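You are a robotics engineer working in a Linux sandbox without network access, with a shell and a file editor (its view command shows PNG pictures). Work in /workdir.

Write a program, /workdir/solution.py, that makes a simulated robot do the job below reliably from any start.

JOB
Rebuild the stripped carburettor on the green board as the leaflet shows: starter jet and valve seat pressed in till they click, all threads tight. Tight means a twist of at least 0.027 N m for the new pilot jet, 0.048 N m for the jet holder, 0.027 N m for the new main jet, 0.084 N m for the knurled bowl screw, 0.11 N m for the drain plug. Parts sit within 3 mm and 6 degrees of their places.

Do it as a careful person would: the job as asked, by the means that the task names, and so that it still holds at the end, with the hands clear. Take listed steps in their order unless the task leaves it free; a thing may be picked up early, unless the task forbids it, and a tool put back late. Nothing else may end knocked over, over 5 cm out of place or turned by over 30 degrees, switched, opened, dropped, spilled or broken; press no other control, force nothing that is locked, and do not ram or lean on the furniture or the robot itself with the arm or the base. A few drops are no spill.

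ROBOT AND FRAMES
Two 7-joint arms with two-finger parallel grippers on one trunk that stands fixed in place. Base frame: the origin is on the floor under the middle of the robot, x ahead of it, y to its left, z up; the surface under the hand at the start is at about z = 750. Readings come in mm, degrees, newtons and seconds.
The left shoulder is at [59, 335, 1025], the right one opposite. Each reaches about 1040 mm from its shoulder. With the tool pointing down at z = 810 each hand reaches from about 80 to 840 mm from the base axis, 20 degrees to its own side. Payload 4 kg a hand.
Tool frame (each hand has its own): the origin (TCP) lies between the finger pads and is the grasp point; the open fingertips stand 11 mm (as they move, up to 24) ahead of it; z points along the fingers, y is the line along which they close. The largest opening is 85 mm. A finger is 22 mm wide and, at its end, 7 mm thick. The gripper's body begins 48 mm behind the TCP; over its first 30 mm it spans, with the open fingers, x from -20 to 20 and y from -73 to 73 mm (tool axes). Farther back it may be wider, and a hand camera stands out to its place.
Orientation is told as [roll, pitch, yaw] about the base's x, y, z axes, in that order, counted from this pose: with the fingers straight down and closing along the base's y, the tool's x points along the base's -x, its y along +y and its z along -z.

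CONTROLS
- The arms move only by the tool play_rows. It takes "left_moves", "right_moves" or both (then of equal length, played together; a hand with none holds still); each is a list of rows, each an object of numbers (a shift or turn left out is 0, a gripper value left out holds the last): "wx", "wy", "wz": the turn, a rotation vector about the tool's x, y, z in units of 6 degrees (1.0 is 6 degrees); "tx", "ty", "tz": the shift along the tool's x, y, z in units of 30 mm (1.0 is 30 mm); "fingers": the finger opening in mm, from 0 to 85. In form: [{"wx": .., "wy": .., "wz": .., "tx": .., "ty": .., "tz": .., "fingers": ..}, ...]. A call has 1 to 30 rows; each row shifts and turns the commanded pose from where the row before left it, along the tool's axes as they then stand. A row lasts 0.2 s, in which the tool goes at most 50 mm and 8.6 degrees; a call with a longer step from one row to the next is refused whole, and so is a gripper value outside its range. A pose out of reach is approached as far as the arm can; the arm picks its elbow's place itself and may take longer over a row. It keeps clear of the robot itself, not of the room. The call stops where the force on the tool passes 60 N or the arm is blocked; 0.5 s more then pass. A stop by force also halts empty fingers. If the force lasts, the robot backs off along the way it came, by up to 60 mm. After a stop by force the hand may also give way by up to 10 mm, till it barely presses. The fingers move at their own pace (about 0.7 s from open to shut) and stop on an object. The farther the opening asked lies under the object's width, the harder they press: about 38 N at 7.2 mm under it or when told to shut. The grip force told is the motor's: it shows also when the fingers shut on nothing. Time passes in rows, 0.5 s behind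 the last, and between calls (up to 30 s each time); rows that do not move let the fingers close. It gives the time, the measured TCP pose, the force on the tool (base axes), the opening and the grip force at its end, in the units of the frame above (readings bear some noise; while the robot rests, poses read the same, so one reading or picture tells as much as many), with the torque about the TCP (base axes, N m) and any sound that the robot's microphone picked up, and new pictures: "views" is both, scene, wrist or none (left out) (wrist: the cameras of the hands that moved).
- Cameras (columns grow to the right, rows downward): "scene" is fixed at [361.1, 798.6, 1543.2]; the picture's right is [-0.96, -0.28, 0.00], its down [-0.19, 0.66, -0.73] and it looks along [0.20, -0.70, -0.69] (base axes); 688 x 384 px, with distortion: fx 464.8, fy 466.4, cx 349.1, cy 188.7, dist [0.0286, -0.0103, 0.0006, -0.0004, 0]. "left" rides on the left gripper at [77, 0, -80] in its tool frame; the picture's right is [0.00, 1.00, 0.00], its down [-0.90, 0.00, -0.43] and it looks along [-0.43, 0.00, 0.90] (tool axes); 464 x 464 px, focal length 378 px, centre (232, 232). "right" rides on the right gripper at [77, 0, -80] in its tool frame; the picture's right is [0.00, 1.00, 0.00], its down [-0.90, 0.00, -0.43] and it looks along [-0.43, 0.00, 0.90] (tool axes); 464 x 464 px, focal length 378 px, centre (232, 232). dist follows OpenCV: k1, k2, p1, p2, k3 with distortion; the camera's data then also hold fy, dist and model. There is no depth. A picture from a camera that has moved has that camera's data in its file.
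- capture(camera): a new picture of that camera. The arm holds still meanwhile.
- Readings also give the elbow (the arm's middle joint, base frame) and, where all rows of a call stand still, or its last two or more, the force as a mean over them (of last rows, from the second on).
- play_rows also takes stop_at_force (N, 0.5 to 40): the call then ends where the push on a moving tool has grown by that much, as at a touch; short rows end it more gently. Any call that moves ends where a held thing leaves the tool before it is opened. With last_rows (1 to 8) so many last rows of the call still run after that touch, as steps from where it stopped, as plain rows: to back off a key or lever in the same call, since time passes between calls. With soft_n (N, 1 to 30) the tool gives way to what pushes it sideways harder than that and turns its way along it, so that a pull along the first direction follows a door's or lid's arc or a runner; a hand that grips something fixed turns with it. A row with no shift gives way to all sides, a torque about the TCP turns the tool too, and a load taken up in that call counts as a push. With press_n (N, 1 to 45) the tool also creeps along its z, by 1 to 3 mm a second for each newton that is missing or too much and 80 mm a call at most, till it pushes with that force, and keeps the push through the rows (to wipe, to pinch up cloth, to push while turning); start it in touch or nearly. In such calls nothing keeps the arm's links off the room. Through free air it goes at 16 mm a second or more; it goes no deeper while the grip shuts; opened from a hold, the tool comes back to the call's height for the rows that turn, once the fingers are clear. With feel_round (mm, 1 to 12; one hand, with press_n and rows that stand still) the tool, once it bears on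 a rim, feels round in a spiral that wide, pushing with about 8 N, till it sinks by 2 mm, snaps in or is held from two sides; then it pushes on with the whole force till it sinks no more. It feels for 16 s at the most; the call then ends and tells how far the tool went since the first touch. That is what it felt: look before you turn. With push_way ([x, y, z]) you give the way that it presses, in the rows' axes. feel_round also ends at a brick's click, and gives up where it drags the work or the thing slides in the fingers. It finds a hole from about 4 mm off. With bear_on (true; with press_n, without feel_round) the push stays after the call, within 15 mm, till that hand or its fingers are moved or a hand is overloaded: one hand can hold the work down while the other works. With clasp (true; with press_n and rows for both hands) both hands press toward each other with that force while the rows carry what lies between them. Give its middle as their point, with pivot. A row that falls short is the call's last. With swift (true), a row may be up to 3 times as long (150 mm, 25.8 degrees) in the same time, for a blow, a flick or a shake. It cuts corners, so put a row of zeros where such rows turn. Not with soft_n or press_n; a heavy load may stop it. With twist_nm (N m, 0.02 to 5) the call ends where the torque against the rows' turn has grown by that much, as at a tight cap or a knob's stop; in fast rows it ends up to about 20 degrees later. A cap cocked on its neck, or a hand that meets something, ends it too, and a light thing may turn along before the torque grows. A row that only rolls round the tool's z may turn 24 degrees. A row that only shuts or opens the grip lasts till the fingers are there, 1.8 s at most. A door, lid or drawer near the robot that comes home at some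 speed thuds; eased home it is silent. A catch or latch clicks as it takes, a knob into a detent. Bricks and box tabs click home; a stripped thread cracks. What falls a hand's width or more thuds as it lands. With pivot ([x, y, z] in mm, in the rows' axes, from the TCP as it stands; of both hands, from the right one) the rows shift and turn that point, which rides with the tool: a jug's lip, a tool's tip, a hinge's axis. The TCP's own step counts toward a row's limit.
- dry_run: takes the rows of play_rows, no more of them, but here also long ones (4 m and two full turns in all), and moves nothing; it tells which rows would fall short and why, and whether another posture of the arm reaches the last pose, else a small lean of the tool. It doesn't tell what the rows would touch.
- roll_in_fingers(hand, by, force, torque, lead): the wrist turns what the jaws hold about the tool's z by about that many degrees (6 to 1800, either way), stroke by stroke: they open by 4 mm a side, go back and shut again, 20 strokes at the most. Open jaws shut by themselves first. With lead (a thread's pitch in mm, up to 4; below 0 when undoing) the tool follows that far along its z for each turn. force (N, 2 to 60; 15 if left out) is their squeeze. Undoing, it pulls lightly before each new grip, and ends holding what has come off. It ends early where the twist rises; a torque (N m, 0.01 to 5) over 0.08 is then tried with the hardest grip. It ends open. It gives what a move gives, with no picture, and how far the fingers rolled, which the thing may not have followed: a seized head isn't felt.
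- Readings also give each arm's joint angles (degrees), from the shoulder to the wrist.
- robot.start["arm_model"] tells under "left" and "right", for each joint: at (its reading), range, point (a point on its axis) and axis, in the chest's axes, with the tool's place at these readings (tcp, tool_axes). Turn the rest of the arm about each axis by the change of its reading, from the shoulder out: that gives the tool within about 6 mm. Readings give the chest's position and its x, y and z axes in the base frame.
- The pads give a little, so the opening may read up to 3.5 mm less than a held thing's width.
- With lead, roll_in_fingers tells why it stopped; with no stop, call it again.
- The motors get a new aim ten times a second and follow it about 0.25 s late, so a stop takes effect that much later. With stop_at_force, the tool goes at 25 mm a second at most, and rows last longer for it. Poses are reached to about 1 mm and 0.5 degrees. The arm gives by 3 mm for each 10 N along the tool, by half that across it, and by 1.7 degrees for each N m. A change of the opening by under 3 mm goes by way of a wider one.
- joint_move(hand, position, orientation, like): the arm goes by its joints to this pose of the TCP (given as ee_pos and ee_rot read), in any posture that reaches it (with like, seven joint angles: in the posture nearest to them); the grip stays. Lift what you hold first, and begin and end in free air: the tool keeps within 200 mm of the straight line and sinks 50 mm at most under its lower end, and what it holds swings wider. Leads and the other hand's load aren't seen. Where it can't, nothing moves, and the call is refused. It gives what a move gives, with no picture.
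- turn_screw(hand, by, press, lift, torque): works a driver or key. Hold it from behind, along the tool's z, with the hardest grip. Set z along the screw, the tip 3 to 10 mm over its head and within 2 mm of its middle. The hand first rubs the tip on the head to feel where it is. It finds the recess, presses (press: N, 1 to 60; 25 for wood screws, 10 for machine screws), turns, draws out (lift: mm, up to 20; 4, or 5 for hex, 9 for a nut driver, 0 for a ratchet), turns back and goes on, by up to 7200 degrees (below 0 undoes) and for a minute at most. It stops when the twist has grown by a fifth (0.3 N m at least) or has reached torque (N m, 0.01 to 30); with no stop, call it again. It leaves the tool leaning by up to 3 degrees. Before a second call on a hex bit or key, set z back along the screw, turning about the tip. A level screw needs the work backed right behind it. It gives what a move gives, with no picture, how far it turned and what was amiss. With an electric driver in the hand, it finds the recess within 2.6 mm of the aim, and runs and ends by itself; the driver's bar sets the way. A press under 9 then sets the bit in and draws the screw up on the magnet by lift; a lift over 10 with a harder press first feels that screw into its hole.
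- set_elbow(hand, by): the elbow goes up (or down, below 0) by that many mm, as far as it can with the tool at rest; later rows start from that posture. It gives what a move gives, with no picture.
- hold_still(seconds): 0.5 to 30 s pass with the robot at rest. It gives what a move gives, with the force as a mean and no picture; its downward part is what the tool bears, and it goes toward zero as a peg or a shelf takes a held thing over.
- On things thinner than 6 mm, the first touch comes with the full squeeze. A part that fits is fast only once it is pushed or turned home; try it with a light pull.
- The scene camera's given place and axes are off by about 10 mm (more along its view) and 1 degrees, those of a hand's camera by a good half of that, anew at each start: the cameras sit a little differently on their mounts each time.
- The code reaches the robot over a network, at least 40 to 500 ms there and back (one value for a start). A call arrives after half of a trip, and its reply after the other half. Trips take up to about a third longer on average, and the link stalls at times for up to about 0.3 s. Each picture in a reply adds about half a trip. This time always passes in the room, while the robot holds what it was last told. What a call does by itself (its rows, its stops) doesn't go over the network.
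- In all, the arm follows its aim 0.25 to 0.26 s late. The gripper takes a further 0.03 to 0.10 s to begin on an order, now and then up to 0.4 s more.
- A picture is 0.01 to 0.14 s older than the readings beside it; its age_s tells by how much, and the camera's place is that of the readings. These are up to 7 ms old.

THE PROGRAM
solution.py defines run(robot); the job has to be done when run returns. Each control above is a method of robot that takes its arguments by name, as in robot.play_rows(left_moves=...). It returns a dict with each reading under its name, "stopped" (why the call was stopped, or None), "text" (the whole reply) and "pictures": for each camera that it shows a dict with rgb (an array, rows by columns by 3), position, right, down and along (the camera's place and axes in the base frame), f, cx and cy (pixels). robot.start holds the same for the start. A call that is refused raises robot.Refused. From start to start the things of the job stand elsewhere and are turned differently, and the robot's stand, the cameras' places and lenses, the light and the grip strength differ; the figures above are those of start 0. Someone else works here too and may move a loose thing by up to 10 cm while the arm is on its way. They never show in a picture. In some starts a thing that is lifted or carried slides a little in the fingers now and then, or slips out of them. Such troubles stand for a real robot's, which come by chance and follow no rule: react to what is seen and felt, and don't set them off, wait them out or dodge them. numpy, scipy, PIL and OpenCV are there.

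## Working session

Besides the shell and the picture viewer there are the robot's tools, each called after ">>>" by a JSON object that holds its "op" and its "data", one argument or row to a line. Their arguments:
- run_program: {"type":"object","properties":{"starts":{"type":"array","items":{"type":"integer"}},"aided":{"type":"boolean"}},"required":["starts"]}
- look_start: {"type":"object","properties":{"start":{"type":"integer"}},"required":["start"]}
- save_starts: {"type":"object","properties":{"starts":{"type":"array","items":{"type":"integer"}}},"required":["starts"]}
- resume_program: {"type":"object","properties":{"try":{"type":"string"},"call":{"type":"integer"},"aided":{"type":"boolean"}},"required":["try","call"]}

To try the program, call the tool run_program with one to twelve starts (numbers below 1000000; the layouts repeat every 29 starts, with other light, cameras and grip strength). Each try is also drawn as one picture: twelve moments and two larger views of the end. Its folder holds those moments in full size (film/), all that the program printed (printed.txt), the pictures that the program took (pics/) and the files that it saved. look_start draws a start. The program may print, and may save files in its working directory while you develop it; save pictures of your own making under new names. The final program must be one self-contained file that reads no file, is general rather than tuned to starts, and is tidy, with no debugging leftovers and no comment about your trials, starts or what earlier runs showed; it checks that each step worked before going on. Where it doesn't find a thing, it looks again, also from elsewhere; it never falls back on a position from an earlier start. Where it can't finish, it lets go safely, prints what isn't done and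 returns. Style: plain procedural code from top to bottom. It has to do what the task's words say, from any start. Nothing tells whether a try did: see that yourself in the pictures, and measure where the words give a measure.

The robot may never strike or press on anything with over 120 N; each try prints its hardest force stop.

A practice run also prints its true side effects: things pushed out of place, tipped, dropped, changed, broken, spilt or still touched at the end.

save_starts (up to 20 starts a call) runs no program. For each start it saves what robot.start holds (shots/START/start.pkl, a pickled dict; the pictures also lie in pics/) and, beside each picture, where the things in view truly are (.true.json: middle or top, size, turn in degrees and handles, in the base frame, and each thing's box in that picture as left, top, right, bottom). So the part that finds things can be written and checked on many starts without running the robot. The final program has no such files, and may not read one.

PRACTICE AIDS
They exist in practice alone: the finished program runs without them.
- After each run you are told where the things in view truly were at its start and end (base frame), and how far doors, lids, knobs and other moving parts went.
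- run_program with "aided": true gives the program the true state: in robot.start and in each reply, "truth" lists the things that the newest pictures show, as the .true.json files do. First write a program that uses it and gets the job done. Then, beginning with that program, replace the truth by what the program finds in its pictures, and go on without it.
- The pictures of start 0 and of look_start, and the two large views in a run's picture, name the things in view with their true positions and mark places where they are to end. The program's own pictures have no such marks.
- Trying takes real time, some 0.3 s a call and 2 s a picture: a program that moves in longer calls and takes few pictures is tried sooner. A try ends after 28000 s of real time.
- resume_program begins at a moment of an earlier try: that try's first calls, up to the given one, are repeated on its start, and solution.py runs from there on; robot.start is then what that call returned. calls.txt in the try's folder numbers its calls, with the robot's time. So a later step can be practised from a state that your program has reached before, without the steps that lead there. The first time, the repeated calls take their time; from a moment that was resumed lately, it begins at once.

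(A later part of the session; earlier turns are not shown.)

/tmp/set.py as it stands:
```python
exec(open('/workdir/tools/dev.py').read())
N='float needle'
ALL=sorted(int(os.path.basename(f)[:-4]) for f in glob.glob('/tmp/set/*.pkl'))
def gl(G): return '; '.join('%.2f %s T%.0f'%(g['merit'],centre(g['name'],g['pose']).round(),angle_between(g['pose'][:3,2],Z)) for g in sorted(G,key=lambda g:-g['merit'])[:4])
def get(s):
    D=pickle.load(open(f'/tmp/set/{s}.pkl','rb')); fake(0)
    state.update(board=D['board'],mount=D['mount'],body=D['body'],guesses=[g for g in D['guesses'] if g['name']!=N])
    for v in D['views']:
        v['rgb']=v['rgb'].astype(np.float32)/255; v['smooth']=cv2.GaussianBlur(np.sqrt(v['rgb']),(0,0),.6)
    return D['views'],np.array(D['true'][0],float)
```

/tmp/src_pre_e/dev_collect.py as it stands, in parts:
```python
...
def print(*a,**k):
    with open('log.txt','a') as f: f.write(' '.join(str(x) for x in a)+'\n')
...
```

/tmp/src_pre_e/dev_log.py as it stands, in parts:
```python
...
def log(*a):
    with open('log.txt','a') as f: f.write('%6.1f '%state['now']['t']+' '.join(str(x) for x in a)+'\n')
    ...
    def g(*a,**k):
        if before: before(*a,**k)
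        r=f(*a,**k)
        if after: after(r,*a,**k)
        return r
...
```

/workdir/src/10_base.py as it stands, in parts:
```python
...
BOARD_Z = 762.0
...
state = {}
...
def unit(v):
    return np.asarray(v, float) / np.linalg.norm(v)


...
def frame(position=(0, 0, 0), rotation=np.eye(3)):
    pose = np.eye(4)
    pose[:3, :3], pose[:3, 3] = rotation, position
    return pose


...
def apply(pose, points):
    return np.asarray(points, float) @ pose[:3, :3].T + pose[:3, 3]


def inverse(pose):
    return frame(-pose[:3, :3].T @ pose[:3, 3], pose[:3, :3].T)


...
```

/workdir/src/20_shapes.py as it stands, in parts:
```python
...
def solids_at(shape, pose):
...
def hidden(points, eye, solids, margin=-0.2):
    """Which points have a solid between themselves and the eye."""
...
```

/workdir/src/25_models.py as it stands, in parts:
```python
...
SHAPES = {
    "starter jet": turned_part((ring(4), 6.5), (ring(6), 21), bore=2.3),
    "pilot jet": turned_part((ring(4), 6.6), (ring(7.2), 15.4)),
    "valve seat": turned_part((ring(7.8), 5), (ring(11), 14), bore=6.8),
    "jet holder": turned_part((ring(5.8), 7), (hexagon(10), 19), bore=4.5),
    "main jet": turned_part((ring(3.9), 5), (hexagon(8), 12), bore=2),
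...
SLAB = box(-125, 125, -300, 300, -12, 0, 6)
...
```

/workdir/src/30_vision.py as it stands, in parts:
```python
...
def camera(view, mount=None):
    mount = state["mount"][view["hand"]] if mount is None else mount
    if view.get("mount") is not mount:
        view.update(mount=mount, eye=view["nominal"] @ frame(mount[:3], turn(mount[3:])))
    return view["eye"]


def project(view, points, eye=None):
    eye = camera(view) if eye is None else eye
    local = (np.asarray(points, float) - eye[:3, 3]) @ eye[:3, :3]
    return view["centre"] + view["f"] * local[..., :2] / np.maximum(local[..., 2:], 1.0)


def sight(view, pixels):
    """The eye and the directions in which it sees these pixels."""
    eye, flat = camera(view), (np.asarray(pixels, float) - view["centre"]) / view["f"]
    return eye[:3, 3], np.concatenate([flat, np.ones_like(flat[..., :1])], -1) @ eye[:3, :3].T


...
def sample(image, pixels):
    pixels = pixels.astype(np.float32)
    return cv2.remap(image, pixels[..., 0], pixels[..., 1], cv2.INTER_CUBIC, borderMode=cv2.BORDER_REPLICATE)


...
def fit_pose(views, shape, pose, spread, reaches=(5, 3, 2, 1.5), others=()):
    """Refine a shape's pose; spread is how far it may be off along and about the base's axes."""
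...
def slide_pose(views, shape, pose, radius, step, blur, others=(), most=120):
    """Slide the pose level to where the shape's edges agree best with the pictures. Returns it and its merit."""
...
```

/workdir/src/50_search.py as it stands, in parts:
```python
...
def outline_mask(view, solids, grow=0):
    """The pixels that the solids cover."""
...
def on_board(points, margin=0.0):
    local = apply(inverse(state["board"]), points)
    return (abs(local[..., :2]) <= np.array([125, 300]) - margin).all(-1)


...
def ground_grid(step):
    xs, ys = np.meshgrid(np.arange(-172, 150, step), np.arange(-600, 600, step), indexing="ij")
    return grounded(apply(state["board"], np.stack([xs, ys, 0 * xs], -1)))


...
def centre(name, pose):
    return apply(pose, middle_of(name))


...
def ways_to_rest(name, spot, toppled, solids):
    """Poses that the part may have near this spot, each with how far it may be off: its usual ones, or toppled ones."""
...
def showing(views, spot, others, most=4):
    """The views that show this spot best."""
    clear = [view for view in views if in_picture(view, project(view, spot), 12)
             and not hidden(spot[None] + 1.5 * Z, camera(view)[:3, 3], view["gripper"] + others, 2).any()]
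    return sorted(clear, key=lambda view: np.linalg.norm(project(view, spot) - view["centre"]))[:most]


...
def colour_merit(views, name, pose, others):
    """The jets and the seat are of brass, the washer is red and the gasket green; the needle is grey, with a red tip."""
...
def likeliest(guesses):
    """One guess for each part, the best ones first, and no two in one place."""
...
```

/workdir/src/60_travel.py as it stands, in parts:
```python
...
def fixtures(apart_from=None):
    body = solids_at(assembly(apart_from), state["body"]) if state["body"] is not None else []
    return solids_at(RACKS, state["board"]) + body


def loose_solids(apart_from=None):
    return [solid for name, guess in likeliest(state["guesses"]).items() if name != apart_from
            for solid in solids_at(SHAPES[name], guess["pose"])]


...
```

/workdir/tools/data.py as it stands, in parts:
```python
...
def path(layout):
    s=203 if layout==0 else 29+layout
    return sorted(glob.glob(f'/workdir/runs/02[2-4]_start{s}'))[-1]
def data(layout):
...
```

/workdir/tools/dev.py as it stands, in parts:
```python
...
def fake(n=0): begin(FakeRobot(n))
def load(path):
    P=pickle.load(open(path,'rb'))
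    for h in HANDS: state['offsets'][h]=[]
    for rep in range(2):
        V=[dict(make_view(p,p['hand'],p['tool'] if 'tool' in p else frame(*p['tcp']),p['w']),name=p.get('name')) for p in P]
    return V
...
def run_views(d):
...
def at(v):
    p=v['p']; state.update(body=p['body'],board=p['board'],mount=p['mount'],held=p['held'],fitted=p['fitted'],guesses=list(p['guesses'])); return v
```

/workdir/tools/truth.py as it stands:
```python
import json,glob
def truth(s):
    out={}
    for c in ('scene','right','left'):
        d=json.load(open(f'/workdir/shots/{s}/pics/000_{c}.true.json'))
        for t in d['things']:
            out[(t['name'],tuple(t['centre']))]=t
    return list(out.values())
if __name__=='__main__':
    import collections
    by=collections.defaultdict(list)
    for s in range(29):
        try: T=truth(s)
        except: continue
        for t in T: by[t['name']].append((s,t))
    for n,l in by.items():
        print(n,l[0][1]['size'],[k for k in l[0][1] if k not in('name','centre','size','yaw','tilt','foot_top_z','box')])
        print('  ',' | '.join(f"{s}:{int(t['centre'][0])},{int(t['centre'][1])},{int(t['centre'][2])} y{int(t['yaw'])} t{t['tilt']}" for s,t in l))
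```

View /tmp/a.png

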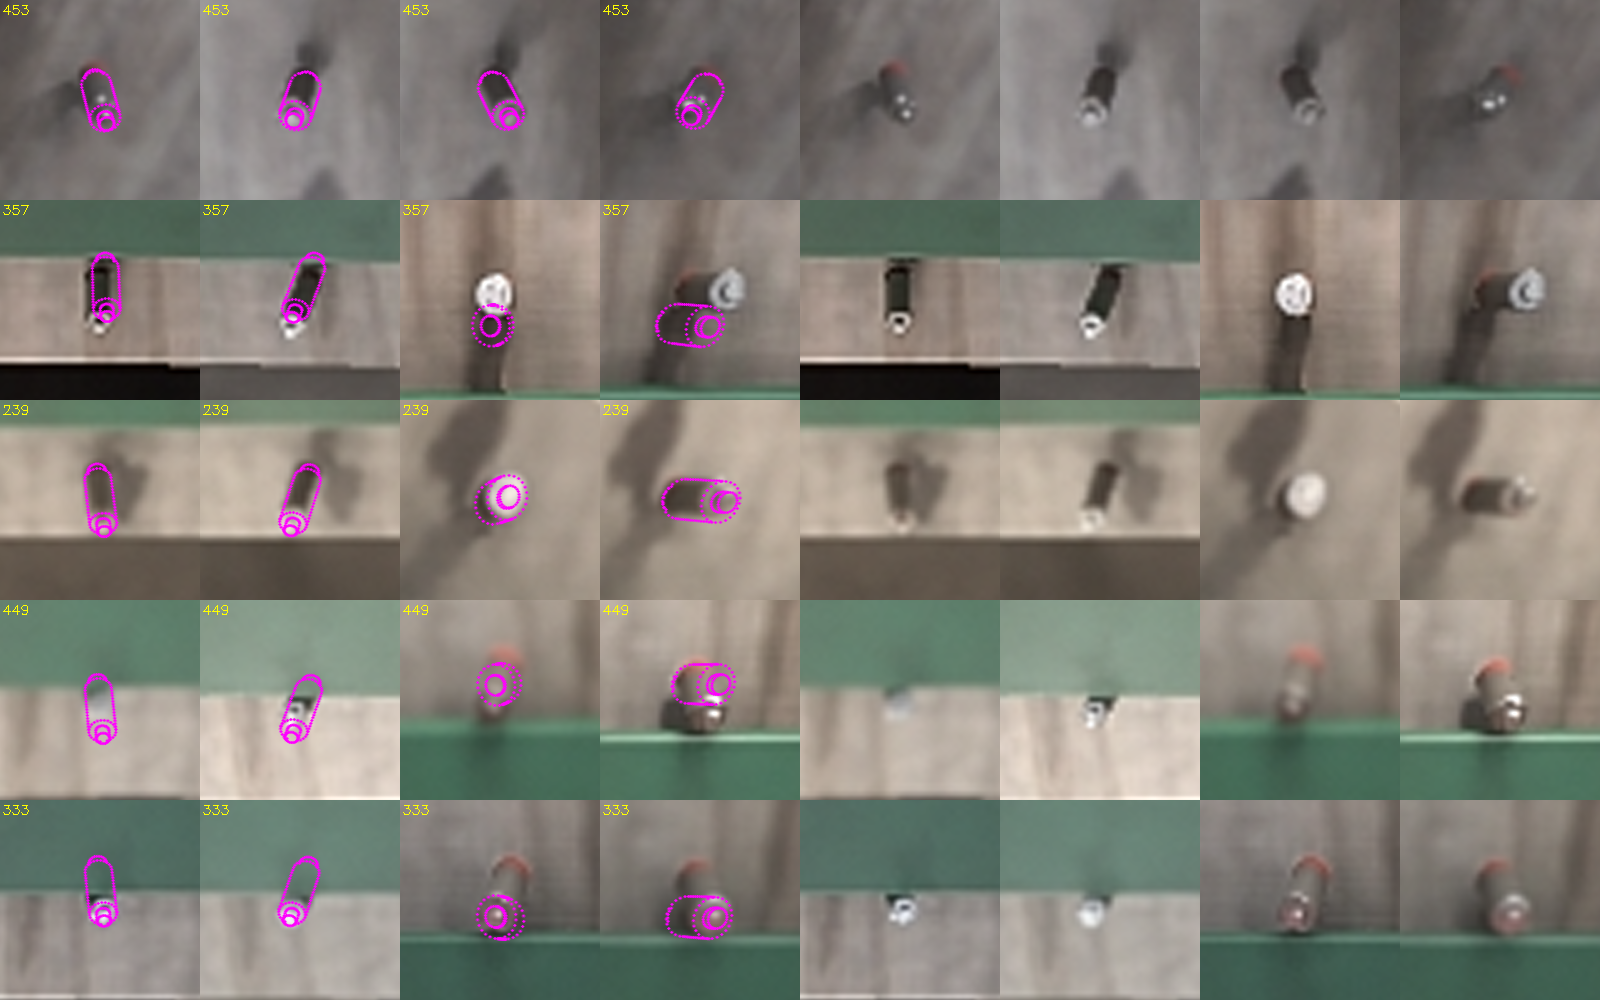

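```bash
cd /workdir && export OMP_NUM_THREADS=1 OPENBLAS_NUM_THREADS=1 && W=200 ./lg 333 | grep -i needle | head -20; cat > /tmp/n11.py <<'EOF'
exec(open('/tmp/set.py').read())
def layers(V,others):
    grid=ground_grid(1.25); keep=abs(apply(inverse(state['board']),grid[0])[:,1]-10)<445; grid=grid[:,keep]; out=[]
    slab=solids_at(SLAB,state['board']); bench=grid[...,2]<BOARD_Z
    for v in V:
        im=np.log(v['smooth']+.08); mask=outline_mask(v,v['gripper'],6)|outline_mask(v,others,2); sm=outline_mask(v,slab,0)
        eye=camera(v)[:3,3]; to=(eye-grid)*[1,1,0]; dist=np.linalg.norm(to,axis=2,keepdims=True); to/=dist; side=np.cross(Z,to)
        def G(P,low=False):
            px=project(v,P).astype(np.float32); g=cv2.remap(np.where(mask[...,None],np.nan,im).astype(np.float32),px,None,cv2.INTER_LINEAR,borderValue=(np.nan,)*3)
            if low: g[bench&on_board(P+(eye-P)*((BOARD_Z-P[...,2:])/(eye[2]-P[...,2:])))&(P[...,2]<BOARD_Z)]=np.nan
            return g
        out.append(dict(tan=dist[...,0]/(eye[2]-grid[...,2]),top=sum(G(grid+14.3*Z+1.2*a*to+1.2*b*side) for a,b in((1,1),(1,-1),(-1,1),(-1,-1)))/4,
          hi=G(grid+9*Z+2.4*to,1),lo=G(grid+5*Z+2.4*to,1),tip=G(grid+2*Z+2.2*to,1),
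          l=G(grid+7*Z+2.4*to+4.8*side,1),r=G(grid+7*Z+2.4*to-4.8*side,1),tl=G(grid+14*Z+4.8*side),tr=G(grid+14*Z-4.8*side),tb=G(grid+14*Z-5*to),ft=G(grid+5.5*to,1)))
    return grid,out
def red(a): return a[...,0]-a[...,1]-.5*np.maximum(a[...,1]-a[...,2],0)
def feat(L):
    F={k:[] for k in('ts','bs','tb','red','stem')}
    for f in L:
        ob=np.clip((f['tan']-.12)/.25,0,1); ob=np.where(ob>0,ob,np.nan); m=lambda a:a.mean(-1); stem=(f['hi']+f['lo'])/2
        F['ts'].append((np.clip(m(f['top']-f['hi']),-.3,.3),ob))
        F['bs'].append((np.clip(np.minimum(m(f['l']-stem),m(f['r']-stem)),-.2,.2),ob))
        F['tb'].append((np.clip(m(f['top'])-np.maximum(np.maximum(m(f['tl']),m(f['tr'])),m(f['tb'])),-.3,.3),1+0*f['tan']))
        F['red'].append((np.clip(red(f['tip'])-np.maximum(np.maximum(red(f['hi']),red(f['ft'])),0),-.05,.15),ob))
        F['stem'].append((np.clip(abs(m(f['hi']-f['lo'])),0,.3),ob))
    R={}
    for k,l in F.items():
        a=np.array([x[0] for x in l]); w=np.array([x[1] for x in l]); ok=np.isfinite(a*w)
        R[k]=(np.where(ok,a*w,0).sum(0)/(np.where(ok,w,0).sum(0)+.7)).astype(np.float16)
    return R
if __name__=='__main__':
  for s in ALL[int(sys.argv[1])::2]:
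    V,c=get(s); t0=time.time(); grid,L=layers(V,fixtures()+loose_solids()); R=feat(L); del L
    d=np.linalg.norm((grid-c)[...,:2],axis=2); pickle.dump((grid.astype(np.float32),R,c),open(f'/tmp/set/d{s}.pk','wb'))
    sc=(R['ts']+R['bs']+R['tb']*.5+2*R['red']).astype(np.float32); i=np.unravel_index(np.where(d<3,sc,-9).argmax(),d.shape)
    pk=(sc==ndimage.maximum_filter(sc,9))&(d>8)
    print(s,s%29,'rank',int((sc[pk]>sc[i]).sum()),'true %.2f false %.2f'%(sc[i],sc[pk].max()),{k:round(float(R[k][i]),2) for k in R},'%.0fs'%(time.time()-t0),flush=True)
EOF
(timeout 570 python3 /tmp/n11.py 0 > /tmp/o1.txt 2>&1 & timeout 570 python3 /tmp/n11.py 1 > /tmp/o2.txt 2>&1; wait); cat /tmp/o1.txt /tmp/o2.txt | sort -n -k2
```

```text
 188.3 inspect #33 pilot jet -> pilot jet 0.68 [458. -8.1 769.8]; float needle 0.30 [459.7 -7.2 770.] | true (([458., -8., 769.]), 0, 141.0)
 858.1 inspect #84 float needle -> | true (([397., -23., 752.]), 90, -147.0)
 866.8 inspect #86 float needle -> | true (([397., -23., 752.]), 90, -147.0)
 874.8 inspect #88 float needle -> | true (([397., -23., 752.]), 90, -147.0)
 885.9 inspect #90 float needle -> | true (([397., -23., 752.]), 90, -147.0)
 897.4 inspect #92 float needle -> | true (([397., -23., 752.]), 90, -147.0)
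 903.6 inspect #94 float needle -> | true (([397., -23., 752.]), 90, -147.0)
 945.5 search #110 float needle 0.34 [396.3 -23.6 751.9] T84
 963.0 inspect #112 float needle -> float needle 0.47 [397.1 -23.2 751.5] T91 | true (([397., -23., 752.]), 90, -147.0)
 963.0 PRINT Trouble with the float needle: there is no way to get at the float needle.
 996.0 inspect #116 float needle -> float needle 0.35 [398.2 -22.4 752.1] T88 | true (([397., -23., 752.]), 90, -147.0)
 996.0 PRINT Trouble with the float needle: there is no way to get at the float needle.
1026.6 inspect #120 float needle -> float needle 0.50 [397. -23.3 752.2] T92 | true (([397., -23., 752.]), 90, -147.0)
1043.2 TAKE float needle left hover 0.57 cost 10.2 lean 2 u 170 grip [-2.6 0. 22.9] -> relay [442.1 24.1 765.5]
1067.4 inspect #124 float needle -> float needle 0.47 [436. 20.3 763.9] T89 | true (([436., 20., 764.]), 90, 120.0)
1075.7 TAKE float needle left hover 0.48 cost 8.4 lean 59 u 106 grip [3.7 0. 34.] -> relay [435.2 20.1 763.]
1102.0 inspect #128 float needle -> float needle 0.63 [434.6 21.7 769.8] | true (([435., 22., 770.]), 0, -150.0)
1108.3 TAKE float needle left hover 0.66 cost 5.7 lean 0 u 55 grip [-2.2 0. 33.4] 
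1135.1 seen #133 float needle merit 0.55 miss [-0. -0.2 0.8] tilt 0.2 yaw 4 true miss [-0.1 -0.2 1.8] T0
1157.9 pressed float needle 12 True (([-13.1, -1.9, 25.9]), ([0.7, -0.2, 11.7]))
232 0 rank 0 true 0.36 false 0.34 {'ts': 0.19, 'bs': 0.02, 'tb': 0.18, 'red': 0.03, 'stem': 0.03} 11s
290 0 rank 0 true 0.37 false 0.35 {'ts': 0.2, 'bs': 0.07, 'tb': 0.2, 'red': -0.0, 'stem': 0.02} 9s
319 0 rank 0 true 0.40 false 0.36 {'ts': 0.22, 'bs': 0.08, 'tb': 0.2, 'red': 0.0, 'stem': 0.03} 8s
348 0 rank 0 true 0.42 false 0.38 {'ts': 0.23, 'bs': 0.08, 'tb': 0.18, 'red': 0.01, 'stem': 0.02} 8s
377 0 rank 0 true 0.40 false 0.35 {'ts': 0.21, 'bs': 0.06, 'tb': 0.21, 'red': 0.01, 'stem': 0.03} 9s
406 0 rank 0 true 0.43 false 0.38 {'ts': 0.22, 'bs': 0.07, 'tb': 0.17, 'red': 0.03, 'stem': 0.02} 7s
435 0 rank 0 true 0.40 false 0.32 {'ts': 0.18, 'bs': 0.03, 'tb': 0.21, 'red': 0.04, 'stem': 0.02} 8s
291 1 rank 82 true 0.14 false 0.36 {'ts': 0.11, 'bs': 0.0, 'tb': 0.05, 'red': 0.0, 'stem': 0.02} 9s
320 1 rank 14 true 0.27 false 0.40 {'ts': 0.18, 'bs': 0.01, 'tb': -0.0, 'red': 0.05, 'stem': 0.04} 9s
349 1 rank 19 true 0.24 false 0.33 {'ts': 0.2, 'bs': 0.03, 'tb': 0.01, 'red': 0.0, 'stem': 0.0} 8s
407 1 rank 73 true 0.14 false 0.30 {'ts': 0.12, 'bs': 0.0, 'tb': 0.02, 'red': 0.0, 'stem': 0.01} 7s
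436 1 rank 85 true 0.16 false 0.32 {'ts': 0.12, 'bs': 0.0, 'tb': 0.05, 'red': 0.0, 'stem': 0.0} 8s
350 2 rank 0 true 0.37 false 0.36 {'ts': 0.24, 'bs': 0.1, 'tb': 0.15, 'red': -0.03, 'stem': 0.03} 9s
437 2 rank 0 true 0.38 false 0.37 {'ts': 0.25, 'bs': 0.09, 'tb': 0.14, 'red': -0.02, 'stem': 0.03} 7s
293 3 rank 0 true 0.40 false 0.32 {'ts': 0.21, 'bs': 0.16, 'tb': 0.01, 'red': 0.01, 'stem': 0.05} 9s
380 3 rank 0 true 0.41 false 0.33 {'ts': 0.2, 'bs': 0.15, 'tb': 0.09, 'red': 0.01, 'stem': 0.02} 9s
409 3 rank 0 true 0.40 false 0.32 {'ts': 0.17, 'bs': 0.14, 'tb': 0.07, 'red': 0.02, 'stem': 0.03} 7s
438 3 rank 0 true 0.32 false 0.28 {'ts': 0.13, 'bs': 0.14, 'tb': 0.05, 'red': 0.01, 'stem': 0.02} 8s
294 4 rank 0 true 0.41 false 0.31 {'ts': 0.19, 'bs': -0.01, 'tb': 0.23, 'red': 0.05, 'stem': 0.04} 9s
352 4 rank 0 true 0.34 false 0.31 {'ts': 0.18, 'bs': -0.06, 'tb': 0.21, 'red': 0.06, 'stem': 0.03} 8s
381 4 rank 0 true 0.37 false 0.32 {'ts': 0.19, 'bs': -0.11, 'tb': 0.24, 'red': 0.08, 'stem': 0.03} 9s
439 4 rank 0 true 0.44 false 0.31 {'ts': 0.21, 'bs': -0.0, 'tb': 0.22, 'red': 0.06, 'stem': 0.02} 8s
324 5 rank 0 true 0.34 false 0.31 {'ts': 0.23, 'bs': 0.1, 'tb': 0.02, 'red': 0.0, 'stem': 0.06} 9s
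440 5 rank 8 true 0.31 false 0.34 {'ts': 0.23, 'bs': 0.07, 'tb': -0.01, 'red': 0.0, 'stem': 0.03} 8s
296 6 rank 0 true 0.38 false 0.34 {'ts': 0.26, 'bs': 0.07, 'tb': 0.03, 'red': 0.02, 'stem': 0.04} 10s
383 6 rank 0 true 0.35 false 0.29 {'ts': 0.25, 'bs': 0.06, 'tb': 0.01, 'red': 0.01, 'stem': 0.04} 8s
412 6 rank 1 true 0.31 false 0.33 {'ts': 0.24, 'bs': 0.03, 'tb': 0.03, 'red': 0.01, 'stem': 0.02} 7s
441 6 rank 0 true 0.44 false 0.34 {'ts': 0.25, 'bs': 0.1, 'tb': 0.04, 'red': 0.03, 'stem': 0.03} 8s
239 7 rank 0 true 0.44 false 0.34 {'ts': 0.26, 'bs': 0.15, 'tb': -0.01, 'red': 0.02, 'stem': 0.03} 11s
297 7 rank 0 true 0.45 false 0.31 {'ts': 0.25, 'bs': 0.16, 'tb': -0.01, 'red': 0.02, 'stem': 0.02} 10s
355 7 rank 0 true 0.41 false 0.28 {'ts': 0.25, 'bs': 0.14, 'tb': -0.01, 'red': 0.01, 'stem': 0.03} 9s
442 7 rank 0 true 0.46 false 0.33 {'ts': 0.24, 'bs': 0.16, 'tb': -0.0, 'red': 0.02, 'stem': 0.03} 8s
385 8 rank 0 true 0.42 false 0.32 {'ts': 0.22, 'bs': 0.06, 'tb': 0.21, 'red': 0.02, 'stem': 0.04} 7s
414 8 rank 0 true 0.38 false 0.30 {'ts': 0.16, 'bs': 0.01, 'tb': 0.18, 'red': 0.06, 'stem': 0.02} 7s
443 8 rank 0 true 0.46 false 0.38 {'ts': 0.24, 'bs': 0.09, 'tb': 0.2, 'red': 0.02, 'stem': 0.03} 8s
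328 9 rank 0 true 0.39 false 0.29 {'ts': 0.25, 'bs': 0.12, 'tb': 0.05, 'red': -0.0, 'stem': 0.03} 8s
357 9 rank 0 true 0.34 false 0.34 {'ts': 0.24, 'bs': 0.09, 'tb': 0.0, 'red': 0.01, 'stem': 0.06} 9s
444 9 rank 0 true 0.48 false 0.35 {'ts': 0.26, 'bs': 0.14, 'tb': 0.06, 'red': 0.03, 'stem': 0.03} 8s
416 10 rank 0 true 0.45 false 0.32 {'ts': 0.26, 'bs': 0.13, 'tb': 0.17, 'red': -0.01, 'stem': 0.03} 8s
445 10 rank 0 true 0.45 false 0.35 {'ts': 0.26, 'bs': 0.14, 'tb': 0.18, 'red': -0.02, 'stem': 0.04} 8s
301 11 rank 0 true 0.46 false 0.32 {'ts': 0.23, 'bs': 0.05, 'tb': 0.22, 'red': 0.03, 'stem': 0.03} 10s
446 11 rank 0 true 0.40 false 0.30 {'ts': 0.23, 'bs': 0.05, 'tb': 0.18, 'red': 0.01, 'stem': 0.02} 8s
302 12 rank 0 true 0.47 false 0.30 {'ts': 0.25, 'bs': 0.06, 'tb': 0.22, 'red': 0.02, 'stem': 0.02} 10s
389 12 rank 18 true 0.27 false 0.31 {'ts': 0.19, 'bs': 0.03, 'tb': 0.14, 'red': -0.01, 'stem': 0.03} 8s
418 12 rank 0 true 0.32 false 0.31 {'ts': 0.21, 'bs': 0.04, 'tb': 0.18, 'red': -0.01, 'stem': 0.03} 8s
447 12 rank 0 true 0.41 false 0.31 {'ts': 0.25, 'bs': 0.09, 'tb': 0.19, 'red': -0.02, 'stem': 0.03} 8s
303 13 rank 0 true 0.45 false 0.34 {'ts': 0.26, 'bs': 0.1, 'tb': 0.18, 'red': 0.0, 'stem': 0.03} 9s
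332 13 rank 0 true 0.45 false 0.32 {'ts': 0.26, 'bs': 0.1, 'tb': 0.21, 'red': -0.01, 'stem': 0.03} 8s
390 13 rank 0 true 0.42 false 0.37 {'ts': 0.26, 'bs': 0.13, 'tb': 0.17, 'red': -0.02, 'stem': 0.03} 8s
448 13 rank 0 true 0.36 false 0.29 {'ts': 0.24, 'bs': 0.06, 'tb': 0.17, 'red': -0.01, 'stem': 0.05} 9s
333 14 rank 69 true 0.18 false 0.32 {'ts': 0.17, 'bs': 0.0, 'tb': 0.02, 'red': -0.0, 'stem': 0.03} 8s
449 14 rank 57 true 0.18 false 0.34 {'ts': 0.21, 'bs': 0.0, 'tb': -0.06, 'red': -0.0, 'stem': 0.02} 9s
334 15 rank 0 true 0.43 false 0.30 {'ts': 0.25, 'bs': 0.11, 'tb': 0.21, 'red': -0.01, 'stem': 0.02} 9s
421 15 rank 7 true 0.28 false 0.36 {'ts': 0.18, 'bs': -0.02, 'tb': 0.18, 'red': 0.01, 'stem': 0.02} 8s
450 15 rank 3 true 0.29 false 0.33 {'ts': 0.19, 'bs': -0.02, 'tb': 0.19, 'red': 0.01, 'stem': 0.03} 10s
451 16 rank 0 true 0.38 false 0.32 {'ts': 0.25, 'bs': 0.15, 'tb': 0.1, 'red': -0.04, 'stem': 0.07} 10s
307 17 rank 0 true 0.38 false 0.34 {'ts': 0.23, 'bs': 0.09, 'tb': 0.16, 'red': -0.01, 'stem': 0.02} 9s
452 17 rank 0 true 0.37 false 0.36 {'ts': 0.23, 'bs': 0.02, 'tb': 0.21, 'red': 0.01, 'stem': 0.01} 10s
337 18 rank 0 true 0.41 false 0.33 {'ts': 0.19, 'bs': 0.13, 'tb': -0.01, 'red': 0.05, 'stem': 0.02} 9s
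366 18 rank 0 true 0.39 false 0.32 {'ts': 0.19, 'bs': 0.11, 'tb': 0.0, 'red': 0.04, 'stem': 0.03} 9s
395 18 rank 0 true 0.43 false 0.31 {'ts': 0.2, 'bs': 0.14, 'tb': 0.0, 'red': 0.04, 'stem': 0.03} 7s
453 18 rank 1 true 0.36 false 0.36 {'ts': 0.19, 'bs': 0.1, 'tb': -0.04, 'red': 0.05, 'stem': 0.03} 10s
338 19 rank 0 true 0.31 false 0.27 {'ts': 0.26, 'bs': 0.01, 'tb': 0.17, 'red': -0.02, 'stem': 0.03} 9s
454 19 rank 7 true 0.26 false 0.31 {'ts': 0.24, 'bs': -0.02, 'tb': 0.09, 'red': -0.0, 'stem': 0.02} 9s
340 21 rank 0 true 0.46 false 0.32 {'ts': 0.22, 'bs': 0.02, 'tb': 0.2, 'red': 0.06, 'stem': 0.02} 9s
369 21 rank 0 true 0.40 false 0.38 {'ts': 0.2, 'bs': -0.11, 'tb': 0.25, 'red': 0.09, 'stem': 0.02} 9s
312 22 rank 0 true 0.40 false 0.37 {'ts': 0.26, 'bs': 0.08, 'tb': 0.19, 'red': -0.02, 'stem': 0.02} 10s
343 24 rank 0 true 0.38 false 0.32 {'ts': 0.22, 'bs': 0.07, 'tb': 0.12, 'red': 0.02, 'stem': 0.05} 8s
372 24 rank 0 true 0.44 false 0.31 {'ts': 0.23, 'bs': -0.01, 'tb': 0.24, 'red': 0.05, 'stem': 0.01} 8s
317 27 rank 1 true 0.32 false 0.35 {'ts': 0.24, 'bs': 0.03, 'tb': 0.06, 'red': 0.01, 'stem': 0.02} 10s
347 28 rank 0 true 0.39 false 0.31 {'ts': 0.25, 'bs': 0.15, 'tb': 0.1, 'red': -0.02, 'stem': 0.04} 8s
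```

```bash
cd /workdir && export OMP_NUM_THREADS=1 OPENBLAS_NUM_THREADS=1 && cat > /tmp/mkset2.py <<'EOF'
exec(open('/workdir/tools/dev.py').read())
import re
N='float needle'
os.makedirs('/tmp/set2',exist_ok=True)
for d in sorted(glob.glob('/workdir/runs/0[23]*')):
    if not os.path.exists(d+'/data.pkl') or not os.path.exists(d+'/log.txt'): continue
    L=open(d+'/log.txt').read(); s=int(d.split('start')[-1])
    if not os.path.exists(f'/tmp/set/{s}.pkl'): continue
    ms=list(re.finditer(r'inspect #(\d+) float needle -> (.*?)\| true (.*)\n(.*)',L))
    ms=[m for m in re.finditer(r'inspect #(\d+) float needle -> (.*?)\| true (.*)',L)]
    if not ms: continue
    V=run_views(os.path.basename(d)); out=[]
    for m in ms:
        i=int(m[1]); vs=[V[i-1],V[i]]; p=vs[1]['p']; at(vs[1])
        (a,u),(b,w)=[sight(v,v['centre']) for v in vs]; t=np.linalg.lstsq(np.c_[u,-w],b-a,rcond=None)[0]; spot=(a+t[0]*u+b+t[1]*w)/2-2*Z
        g=likeliest(state['guesses']).get(N)
        if g and np.linalg.norm(centre(N,g['pose'])-spot)<25: spot=centre(N,g['pose'])
        nxt=L[m.end():].split('\n')[1:3]
        for v in vs: v.pop('p'); v['rgb']=np.uint8(v['rgb']*255+.5); v.pop('smooth')
        out.append(dict(i=i,views=vs,spot=spot,board=p['board'],mount=p['mount'],body=p['body'],fitted=p['fitted'],res=m[2],true=m[3],taken='TAKE float needle' in nxt[0]))
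    pickle.dump(out,open(f'/tmp/set2/{s}.pkl','wb')); print(s,len(out),sum(o['taken'] for o in out),end=' | ',flush=True)
EOF
timeout 570 python3 /tmp/mkset2.py; echo; grep -c "" /dev/null; for d in runs/0[23]*; do [ -f $d/log.txt ] && grep -H "search #.*float needle.*T[89]" $d/log.txt | grep -v "search #18 " | cut -c1-210; done | head -30
```

```text
232 1 1 | 239 8 1 | 319 1 1 | 320 15 3 | 324 2 1 | 332 1 1 | 333 11 3 | 334 1 1 | 338 1 1 | 347 1 1 | 349 7 3 | 372 18 0 | 435 1 1 | 436 2 2 | 437 1 1 | 438 1 1 | 439 1 1 | 440 13 4 | 441 47 6 | 442 1 1 | 443 1 1 | 444 1 1 | 445 1 1 | 446 1 1 | 447 1 1 | 448 1 1 | 449 70 0 | 450 2 2 | 451 1 1 | 452 1 1 | 453 9 0 | 454 1 1 | 
0
runs/028_start333/log.txt: 945.5 search #110 float needle 0.34 [396.3 -23.6 751.9] T84
runs/029_start372/log.txt: 632.7 search #82 (0,) float needle 0.36 [674.5 360.9 752.4] T90
runs/033_start440/log.txt: 865.3 search #88 (0,) float needle 0.38 [461.6 135.1 752.4] T90
runs/033_start441/log.txt:1094.2 search #111 (0,) float needle 0.42 [756.8 138.4 764.2] T91
runs/033_start441/log.txt:1253.4 search #140 (0,) float needle 0.38 [756.  136.4 764.3] T91
runs/033_start441/log.txt:1396.1 search #169 (0,) float needle 0.35 [783.4 -45.4 752.6] T89
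runs/033_start441/log.txt:1508.2 search #197 (0,) float needle 0.31 [787.2 -28.7 752.3] T91
runs/033_start441/log.txt:1508.2 search #197 (10,) float needle 0.31 [787.2 -28.7 752.3] T91
runs/033_start441/log.txt:1754.5 search #253 (10,) float needle 0.33 [788.8 -46.1 752.6] T89
runs/033_start441/log.txt:2066.3 search #316 (0,) float needle 0.37 [773.3 360.7 752.5] T90
runs/033_start441/log.txt:2066.3 search #316 (10,) float needle 0.37 [773.3 360.7 752.5] T90
runs/034_start449/log.txt:1976.9 search #333 (0,) float needle 0.36 [671.7 311.3 752.5] T90
runs/034_start449/log.txt:1976.9 search #333 (10,) float needle 0.36 [671.7 311.3 752.5] T90
runs/034_start449/log.txt:2448.2 search #443 (0,) float needle 0.33 [670.7 311.2 752.6] T89
runs/034_start449/log.txt:2448.2 search #443 (10,) float needle 0.33 [670.7 311.2 752.6] T89
```

```bash
cd /workdir && export OMP_NUM_THREADS=1 OPENBLAS_NUM_THREADS=1 && cp -r src /tmp/src_034 && cat > /tmp/new.py <<'EOF'
def behind_board(points, eye):
    share = (BOARD_Z - points[..., 2:]) / (eye[2] - points[..., 2:])
    return (share[..., 0] > 0) & on_board(points + share * (eye - points))
_gathered=gathered
def gathered(views, images, points, solids=()):
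    L=_gathered(views, images, points, solids)
    for l,v in zip(L,views): l[behind_board(points,camera(v)[:3,3])]=np.nan
    return L
def needle_likeness(views, feet, solids, parts=False):
    total, weight = 0.0, 0.7
    for view in views:
        way = camera(view)[:3, 3] - feet
        span = np.hypot(way[..., 0], way[..., 1])
        toward = way * [1, 1, 0] / span[..., None]
        points = np.vstack([feet + a * toward + b * np.cross(Z, toward) + z * Z for a, b, z in ((0, -1.5, 14.3), (0, 1.5, 14.3), (2.4, 0, 8), (2.4, -4.8, 7), (2.4, 4.8, 7))])
        *top, stem, left, right = np.split(gathered([view], [np.log(view["smooth"].mean(2) + 0.08)], points, solids)[0], 5)
        a,b=np.clip(np.mean(top, 0) - stem, -0.3, 0.3), np.clip(np.minimum(left, right) - stem, -0.2, 0.2)
        score = np.array([a,b]) if parts else a+b
        slant = np.clip(4 * span / way[..., 2] - 0.5, 0, 1) * np.isfinite(a+b)
        total, weight = total + slant * np.nan_to_num(score), weight + slant
    return total / weight
def redness(view):
    if 'red' not in view:
        r,g,b=np.moveaxis(view['smooth'],-1,0); red=(r-g-0.7*np.maximum(g-b,0))/(r+g+.2)
        view['red']=np.maximum(red-cv2.morphologyEx(np.maximum(red,0),cv2.MORPH_OPEN,np.ones((15,15),np.uint8)),0)
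    return view['red']
def red_spots(views,solids,level=0):
    grid=ground_grid(1.25)+(2.5+level)*Z; L=gathered(views,[redness(v) for v in views],grid,solids)
    sc=np.nansum(L,0)/(np.isfinite(L).sum(0)+1); sc=cv2.GaussianBlur(sc.astype(np.float32),(0,0),1)
    tops=np.argwhere((sc==ndimage.maximum_filter(sc,9))&(sc>.005))
    return [(grid[i,j],sc[i,j]) for i,j in sorted(tops,key=lambda t:-sc[tuple(t)]) if -430<apply(inverse(state['board']),grid[i,j])[1]<450]
EOF
cat > /tmp/n12.py <<'EOF'
exec(open('/tmp/set.py').read()); exec(open('/tmp/new.py').read())
C=[(449,74,89,[405,-12,752]),(449,102,121,[405,-12,752]),(449,126,141,[405,-12,752]),(333,95,110,[397,-23,752]),(440,73,88,[461,135,752]),(441,96,111,[756,138,764]),(441,154,169,[756,135,764]),(441,178,197,[756,135,764]),(449,1,18,[411,-9,758]),(333,1,18,[411,-9,758]),(441,135,140,[756,136,764])]
for s,a,b,c in C[int(sys.argv[1])::2]:
    V=run_views(s); vs=V[a:b+1]; at(V[b+1]); state['guesses']=[g for g in state['guesses'] if g['name']!=N]; t0=time.time()
    R=red_spots(vs,fixtures()+loose_solids()*0)
    print(s,a,b,' '.join('%s%s %.3f'%('*'*int(np.linalg.norm((p-c)[:2])<14),p[:2].round(),sc) for p,sc in R[:7]),'%.0fs'%(time.time()-t0),flush=True)
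EOF
(timeout 570 python3 /tmp/n12.py 0 > /tmp/o1.txt 2>&1 & timeout 570 python3 /tmp/n12.py 1 > /tmp/o2.txt 2>&1; wait); cat /tmp/o1.txt /tmp/o2.txt | sort -n
```

```text
333 1 18 [450. 275.] 0.023 [ 457. -385.] 0.021 [456. 345.] 0.021 [ 451. -454.] 0.020 *[408.  -6.] 0.019 [ 559. -271.] 0.016 [668. -71.] 0.015 1s
333 95 110 *[393. -17.] 0.052 [456. 345.] 0.022 [ 457. -385.] 0.022 [450. 275.] 0.020 [689. -94.] 0.020 [ 451. -454.] 0.019 [ 561. -254.] 0.016 1s
440 73 88 *[459. 129.] 0.056 [ 507. -235.] 0.025 [ 500. -305.] 0.025 [501. 425.] 0.022 [507. 495.] 0.019 [572. -50.] 0.018 [ 609. -104.] 0.016 1s
441 135 140 *[762. 134.] 0.067 [551. 325.] 0.019 [558. 395.] 0.017 [783. 155.] 0.013 [774. 132.] 0.013 [778. -44.] 0.012 [780. -26.] 0.011 0s
441 154 169 *[763. 131.] 0.063 [550. 325.] 0.021 [ 551. -404.] 0.020 [775. 124.] 0.020 [556. 395.] 0.020 [ 648. -347.] 0.018 [ 580. -335.] 0.017 1s
441 178 197 *[763. 131.] 0.075 [785. -45.] 0.039 [ 663. -204.] 0.023 [ 580. -335.] 0.022 [779. 134.] 0.021 [ 587. -325.] 0.020 [ 662. -220.] 0.020 1s
441 96 111 *[762. 135.] 0.065 [ 551. -404.] 0.021 [550. 326.] 0.019 [ 650. -350.] 0.019 [556. 396.] 0.018 [ 597. -312.] 0.018 [774. 132.] 0.018 1s
449 1 18 [ 456. -385.] 0.023 [ 450. -455.] 0.022 *[407.  -8.] 0.021 [ 558. -271.] 0.017 [449. 275.] 0.017 [ 532. -203.] 0.017 [ 475. -130.] 0.014 1s
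449 102 121 *[405. -11.] 0.073 [669. -60.] 0.032 [689. -95.] 0.029 [668. -54.] 0.023 [ 456. -385.] 0.021 [ 562. -270.] 0.020 [ 450. -453.] 0.018 1s
449 126 141 *[404. -11.] 0.050 [ 456. -385.] 0.023 [ 379. -140.] 0.023 [ 450. -455.] 0.021 [668. -62.] 0.017 [449. 275.] 0.016 [456. 345.] 0.013 1s
449 74 89 *[404. -11.] 0.051 [ 456. -385.] 0.023 [ 450. -455.] 0.021 [ 557. -270.] 0.018 [449. 275.] 0.017 [ 379. -138.] 0.016 [456. 345.] 0.015 1s
```

```bash
cd /workdir && export OMP_NUM_THREADS=1 OPENBLAS_NUM_THREADS=1 && cat > /tmp/n13.py <<'EOF'
exec(open('/tmp/set.py').read()); exec(open('/tmp/new.py').read())
def feats(near,pose,sp,oth):
    pose,m=fit_pose(near,SHAPES[N],pose,sp,(3,2,1.5),oth); ag=slide_pose(near,SHAPES[N],pose,0,1,.8,oth,400)[1]
    ts,bs=needle_likeness(near,pose[:3,3][None,None],[],True).ravel()
    reds=[]
    for v in near:
        eye=camera(v)[:3,3]; P=apply(pose,[2.2*unit(apply(inverse(pose),eye)*[1,1,0])*(pose[2,2]>.8)+1.8*Z])
        reds.append(np.nan if hidden(P+[0,0,1.5],eye,oth+v['gripper']).any() else float(sample(redness(v),project(v,P)[None]).max()))
    return dict(pose=pose,m=m,ag=ag,ts=ts,bs=bs,reds=reds,old=colour_merit(near,N,pose,oth))
if sys.argv[2]=='s':
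  for s in ALL[int(sys.argv[1])::2]:
    V,c=get(s); t0=time.time(); others=fixtures()+loose_solids(); oth=others+solids_at(SLAB,state['board'])
    grid=ground_grid(1.25); sc=needle_likeness(V,grid,others)
    tops=np.argwhere((sc==ndimage.maximum_filter(sc,7))&(sc>.05))
    spots=[grid[i,j] for i,j in sorted(tops,key=lambda t:-sc[tuple(t)]) if -430<apply(inverse(state['board']),grid[i,j])[1]<450][:150]
    out=[]
    for k,sp in enumerate(spots):
        near=showing(V,sp+6*Z,others)
        if len(near)<2: continue
        p,sm=slide_pose(near,SHAPES[N],frame(sp),1.5,1,.8,(),80)
        f=feats(near,p,[2,2,.2,.01,.01,.01],oth); f.update(k=k,sm=sm,true=np.linalg.norm(centre(N,f['pose'])-c)<3.5); out.append(f)
    pickle.dump(out,open(f'/tmp/set/e{s}.pk','wb'))
    print(s,s%29,[(o['k'],round((o['m']+o['ag'])/2,2)) for o in out if o['true']],'%.0fs'%(time.time()-t0),flush=True)
else:
  R=[]
  for f in sorted(glob.glob('/tmp/set2/*.pkl')):
    for o in pickle.load(open(f,'rb')):
        fake(0); state.update(board=o['board'],mount=o['mount'],body=o['body'],fitted=o['fitted']); V=o['views']
        for v in V: v['rgb']=v['rgb'].astype(np.float32)/255; v['smooth']=cv2.GaussianBlur(np.sqrt(v['rgb']),(0,0),.6)
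        others=fixtures(); oth=others+solids_at(SLAB,state['board'])
        for top in (0,1):
            slid=sorted([(*slide_pose(V,SHAPES[N],p,6,1,.8,(),80),sp) for p,sp in ways_to_rest(N,o['spot'],top,others)],key=lambda t:-t[1])[:4]
            for p,_,sp in slid: R.append(dict(feats(V,p,sp,oth),s=os.path.basename(f)[:-4],i=o['i'],top=top,taken=o['taken'],res=o['res'],truth=o['true'],spot=o['spot']))
  pickle.dump(R,open('/tmp/set/close.pk','wb'))
EOF
(timeout 575 python3 /tmp/n13.py 0 s > /tmp/o1.txt 2>&1 & timeout 575 python3 /tmp/n13.py 1 s > /tmp/o2.txt 2>&1; wait); cat /tmp/o1.txt /tmp/o2.txt | sort -n -k2 | paste - - - 
```

```text
232 0 [(10, 0.45)] 12s	290 0 [(9, 0.52)] 11s	319 0 [(17, 0.42)] 12s
348 0 [(8, 0.53)] 12s	377 0 [(25, 0.49)] 12s	406 0 [(29, 0.53)] 14s
435 0 [(70, 0.38)] 11s	291 1 [] 12s	320 1 [] 13s
349 1 [] 12s	407 1 [] 15s	436 1 [] 11s
350 2 [(5, 0.43)] 12s	437 2 [(2, 0.47)] 12s	293 3 [(0, 0.46)] 12s
380 3 [(1, 0.52)] 12s	409 3 [(2, 0.48)] 12s	438 3 [(4, 0.41)] 12s
294 4 [(87, 0.45)] 12s	352 4 [(143, 0.44)] 13s	381 4 [(79, 0.44)] 12s
439 4 [(48, 0.46)] 12s	324 5 [] 11s	440 5 [(27, 0.46)] 13s
296 6 [(17, 0.4)] 12s	383 6 [(12, 0.41)] 13s	412 6 [(59, 0.41)] 12s
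441 6 [(2, 0.42)] 13s	239 7 [(0, 0.41)] 12s	297 7 [(0, 0.44)] 11s
355 7 [(0, 0.36)] 12s	442 7 [(0, 0.4)] 13s	385 8 [(16, 0.45)] 12s
414 8 [(116, 0.5)] 12s	443 8 [(6, 0.47)] 12s	328 9 [(0, 0.47)] 13s
357 9 [(0, 0.45)] 13s	444 9 [(0, 0.4)] 12s	416 10 [(0, 0.58)] 12s
445 10 [(0, 0.6)] 12s	301 11 [(6, 0.5)] 13s	446 11 [(21, 0.41)] 13s
302 12 [(4, 0.52)] 12s	389 12 [(89, 0.46)] 11s	418 12 [(18, 0.46)] 11s
447 12 [(6, 0.46)] 13s	303 13 [(1, 0.54)] 13s	332 13 [(1, 0.48)] 12s
390 13 [(0, 0.54)] 12s	448 13 [(3, 0.46)] 13s	333 14 [] 11s
449 14 [(136, 0.2)] 12s	334 15 [(0, 0.58)] 11s	421 15 [(54, 0.44)] 12s
450 15 [(86, 0.38)] 13s	451 16 [(0, 0.49)] 13s	307 17 [(12, 0.49)] 12s
452 17 [(36, 0.46)] 12s	337 18 [(23, 0.4)] 11s	366 18 [(1, 0.42)] 12s
395 18 [(3, 0.45)] 12s	453 18 [(24, 0.26)] 12s	338 19 [(48, 0.41)] 12s
454 19 [(58, 0.44)] 10s	340 21 [(72, 0.5)] 11s	369 21 [(96, 0.42)] 12s
312 22 [(2, 0.51)] 13s	343 24 [(25, 0.49)] 11s	372 24 [(4, 0.53)] 12s
317 27 [(34, 0.45)] 12s	347 28 [(0, 0.46)] 12s	
```

```bash
cd /workdir && export OMP_NUM_THREADS=1 OPENBLAS_NUM_THREADS=1 && timeout 575 python3 /tmp/n13.py 0 c; ls -la /tmp/set/close.pk
```

```text
-rw-r--r-- 1 agent agent 365657 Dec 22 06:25 /tmp/set/close.pk
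```

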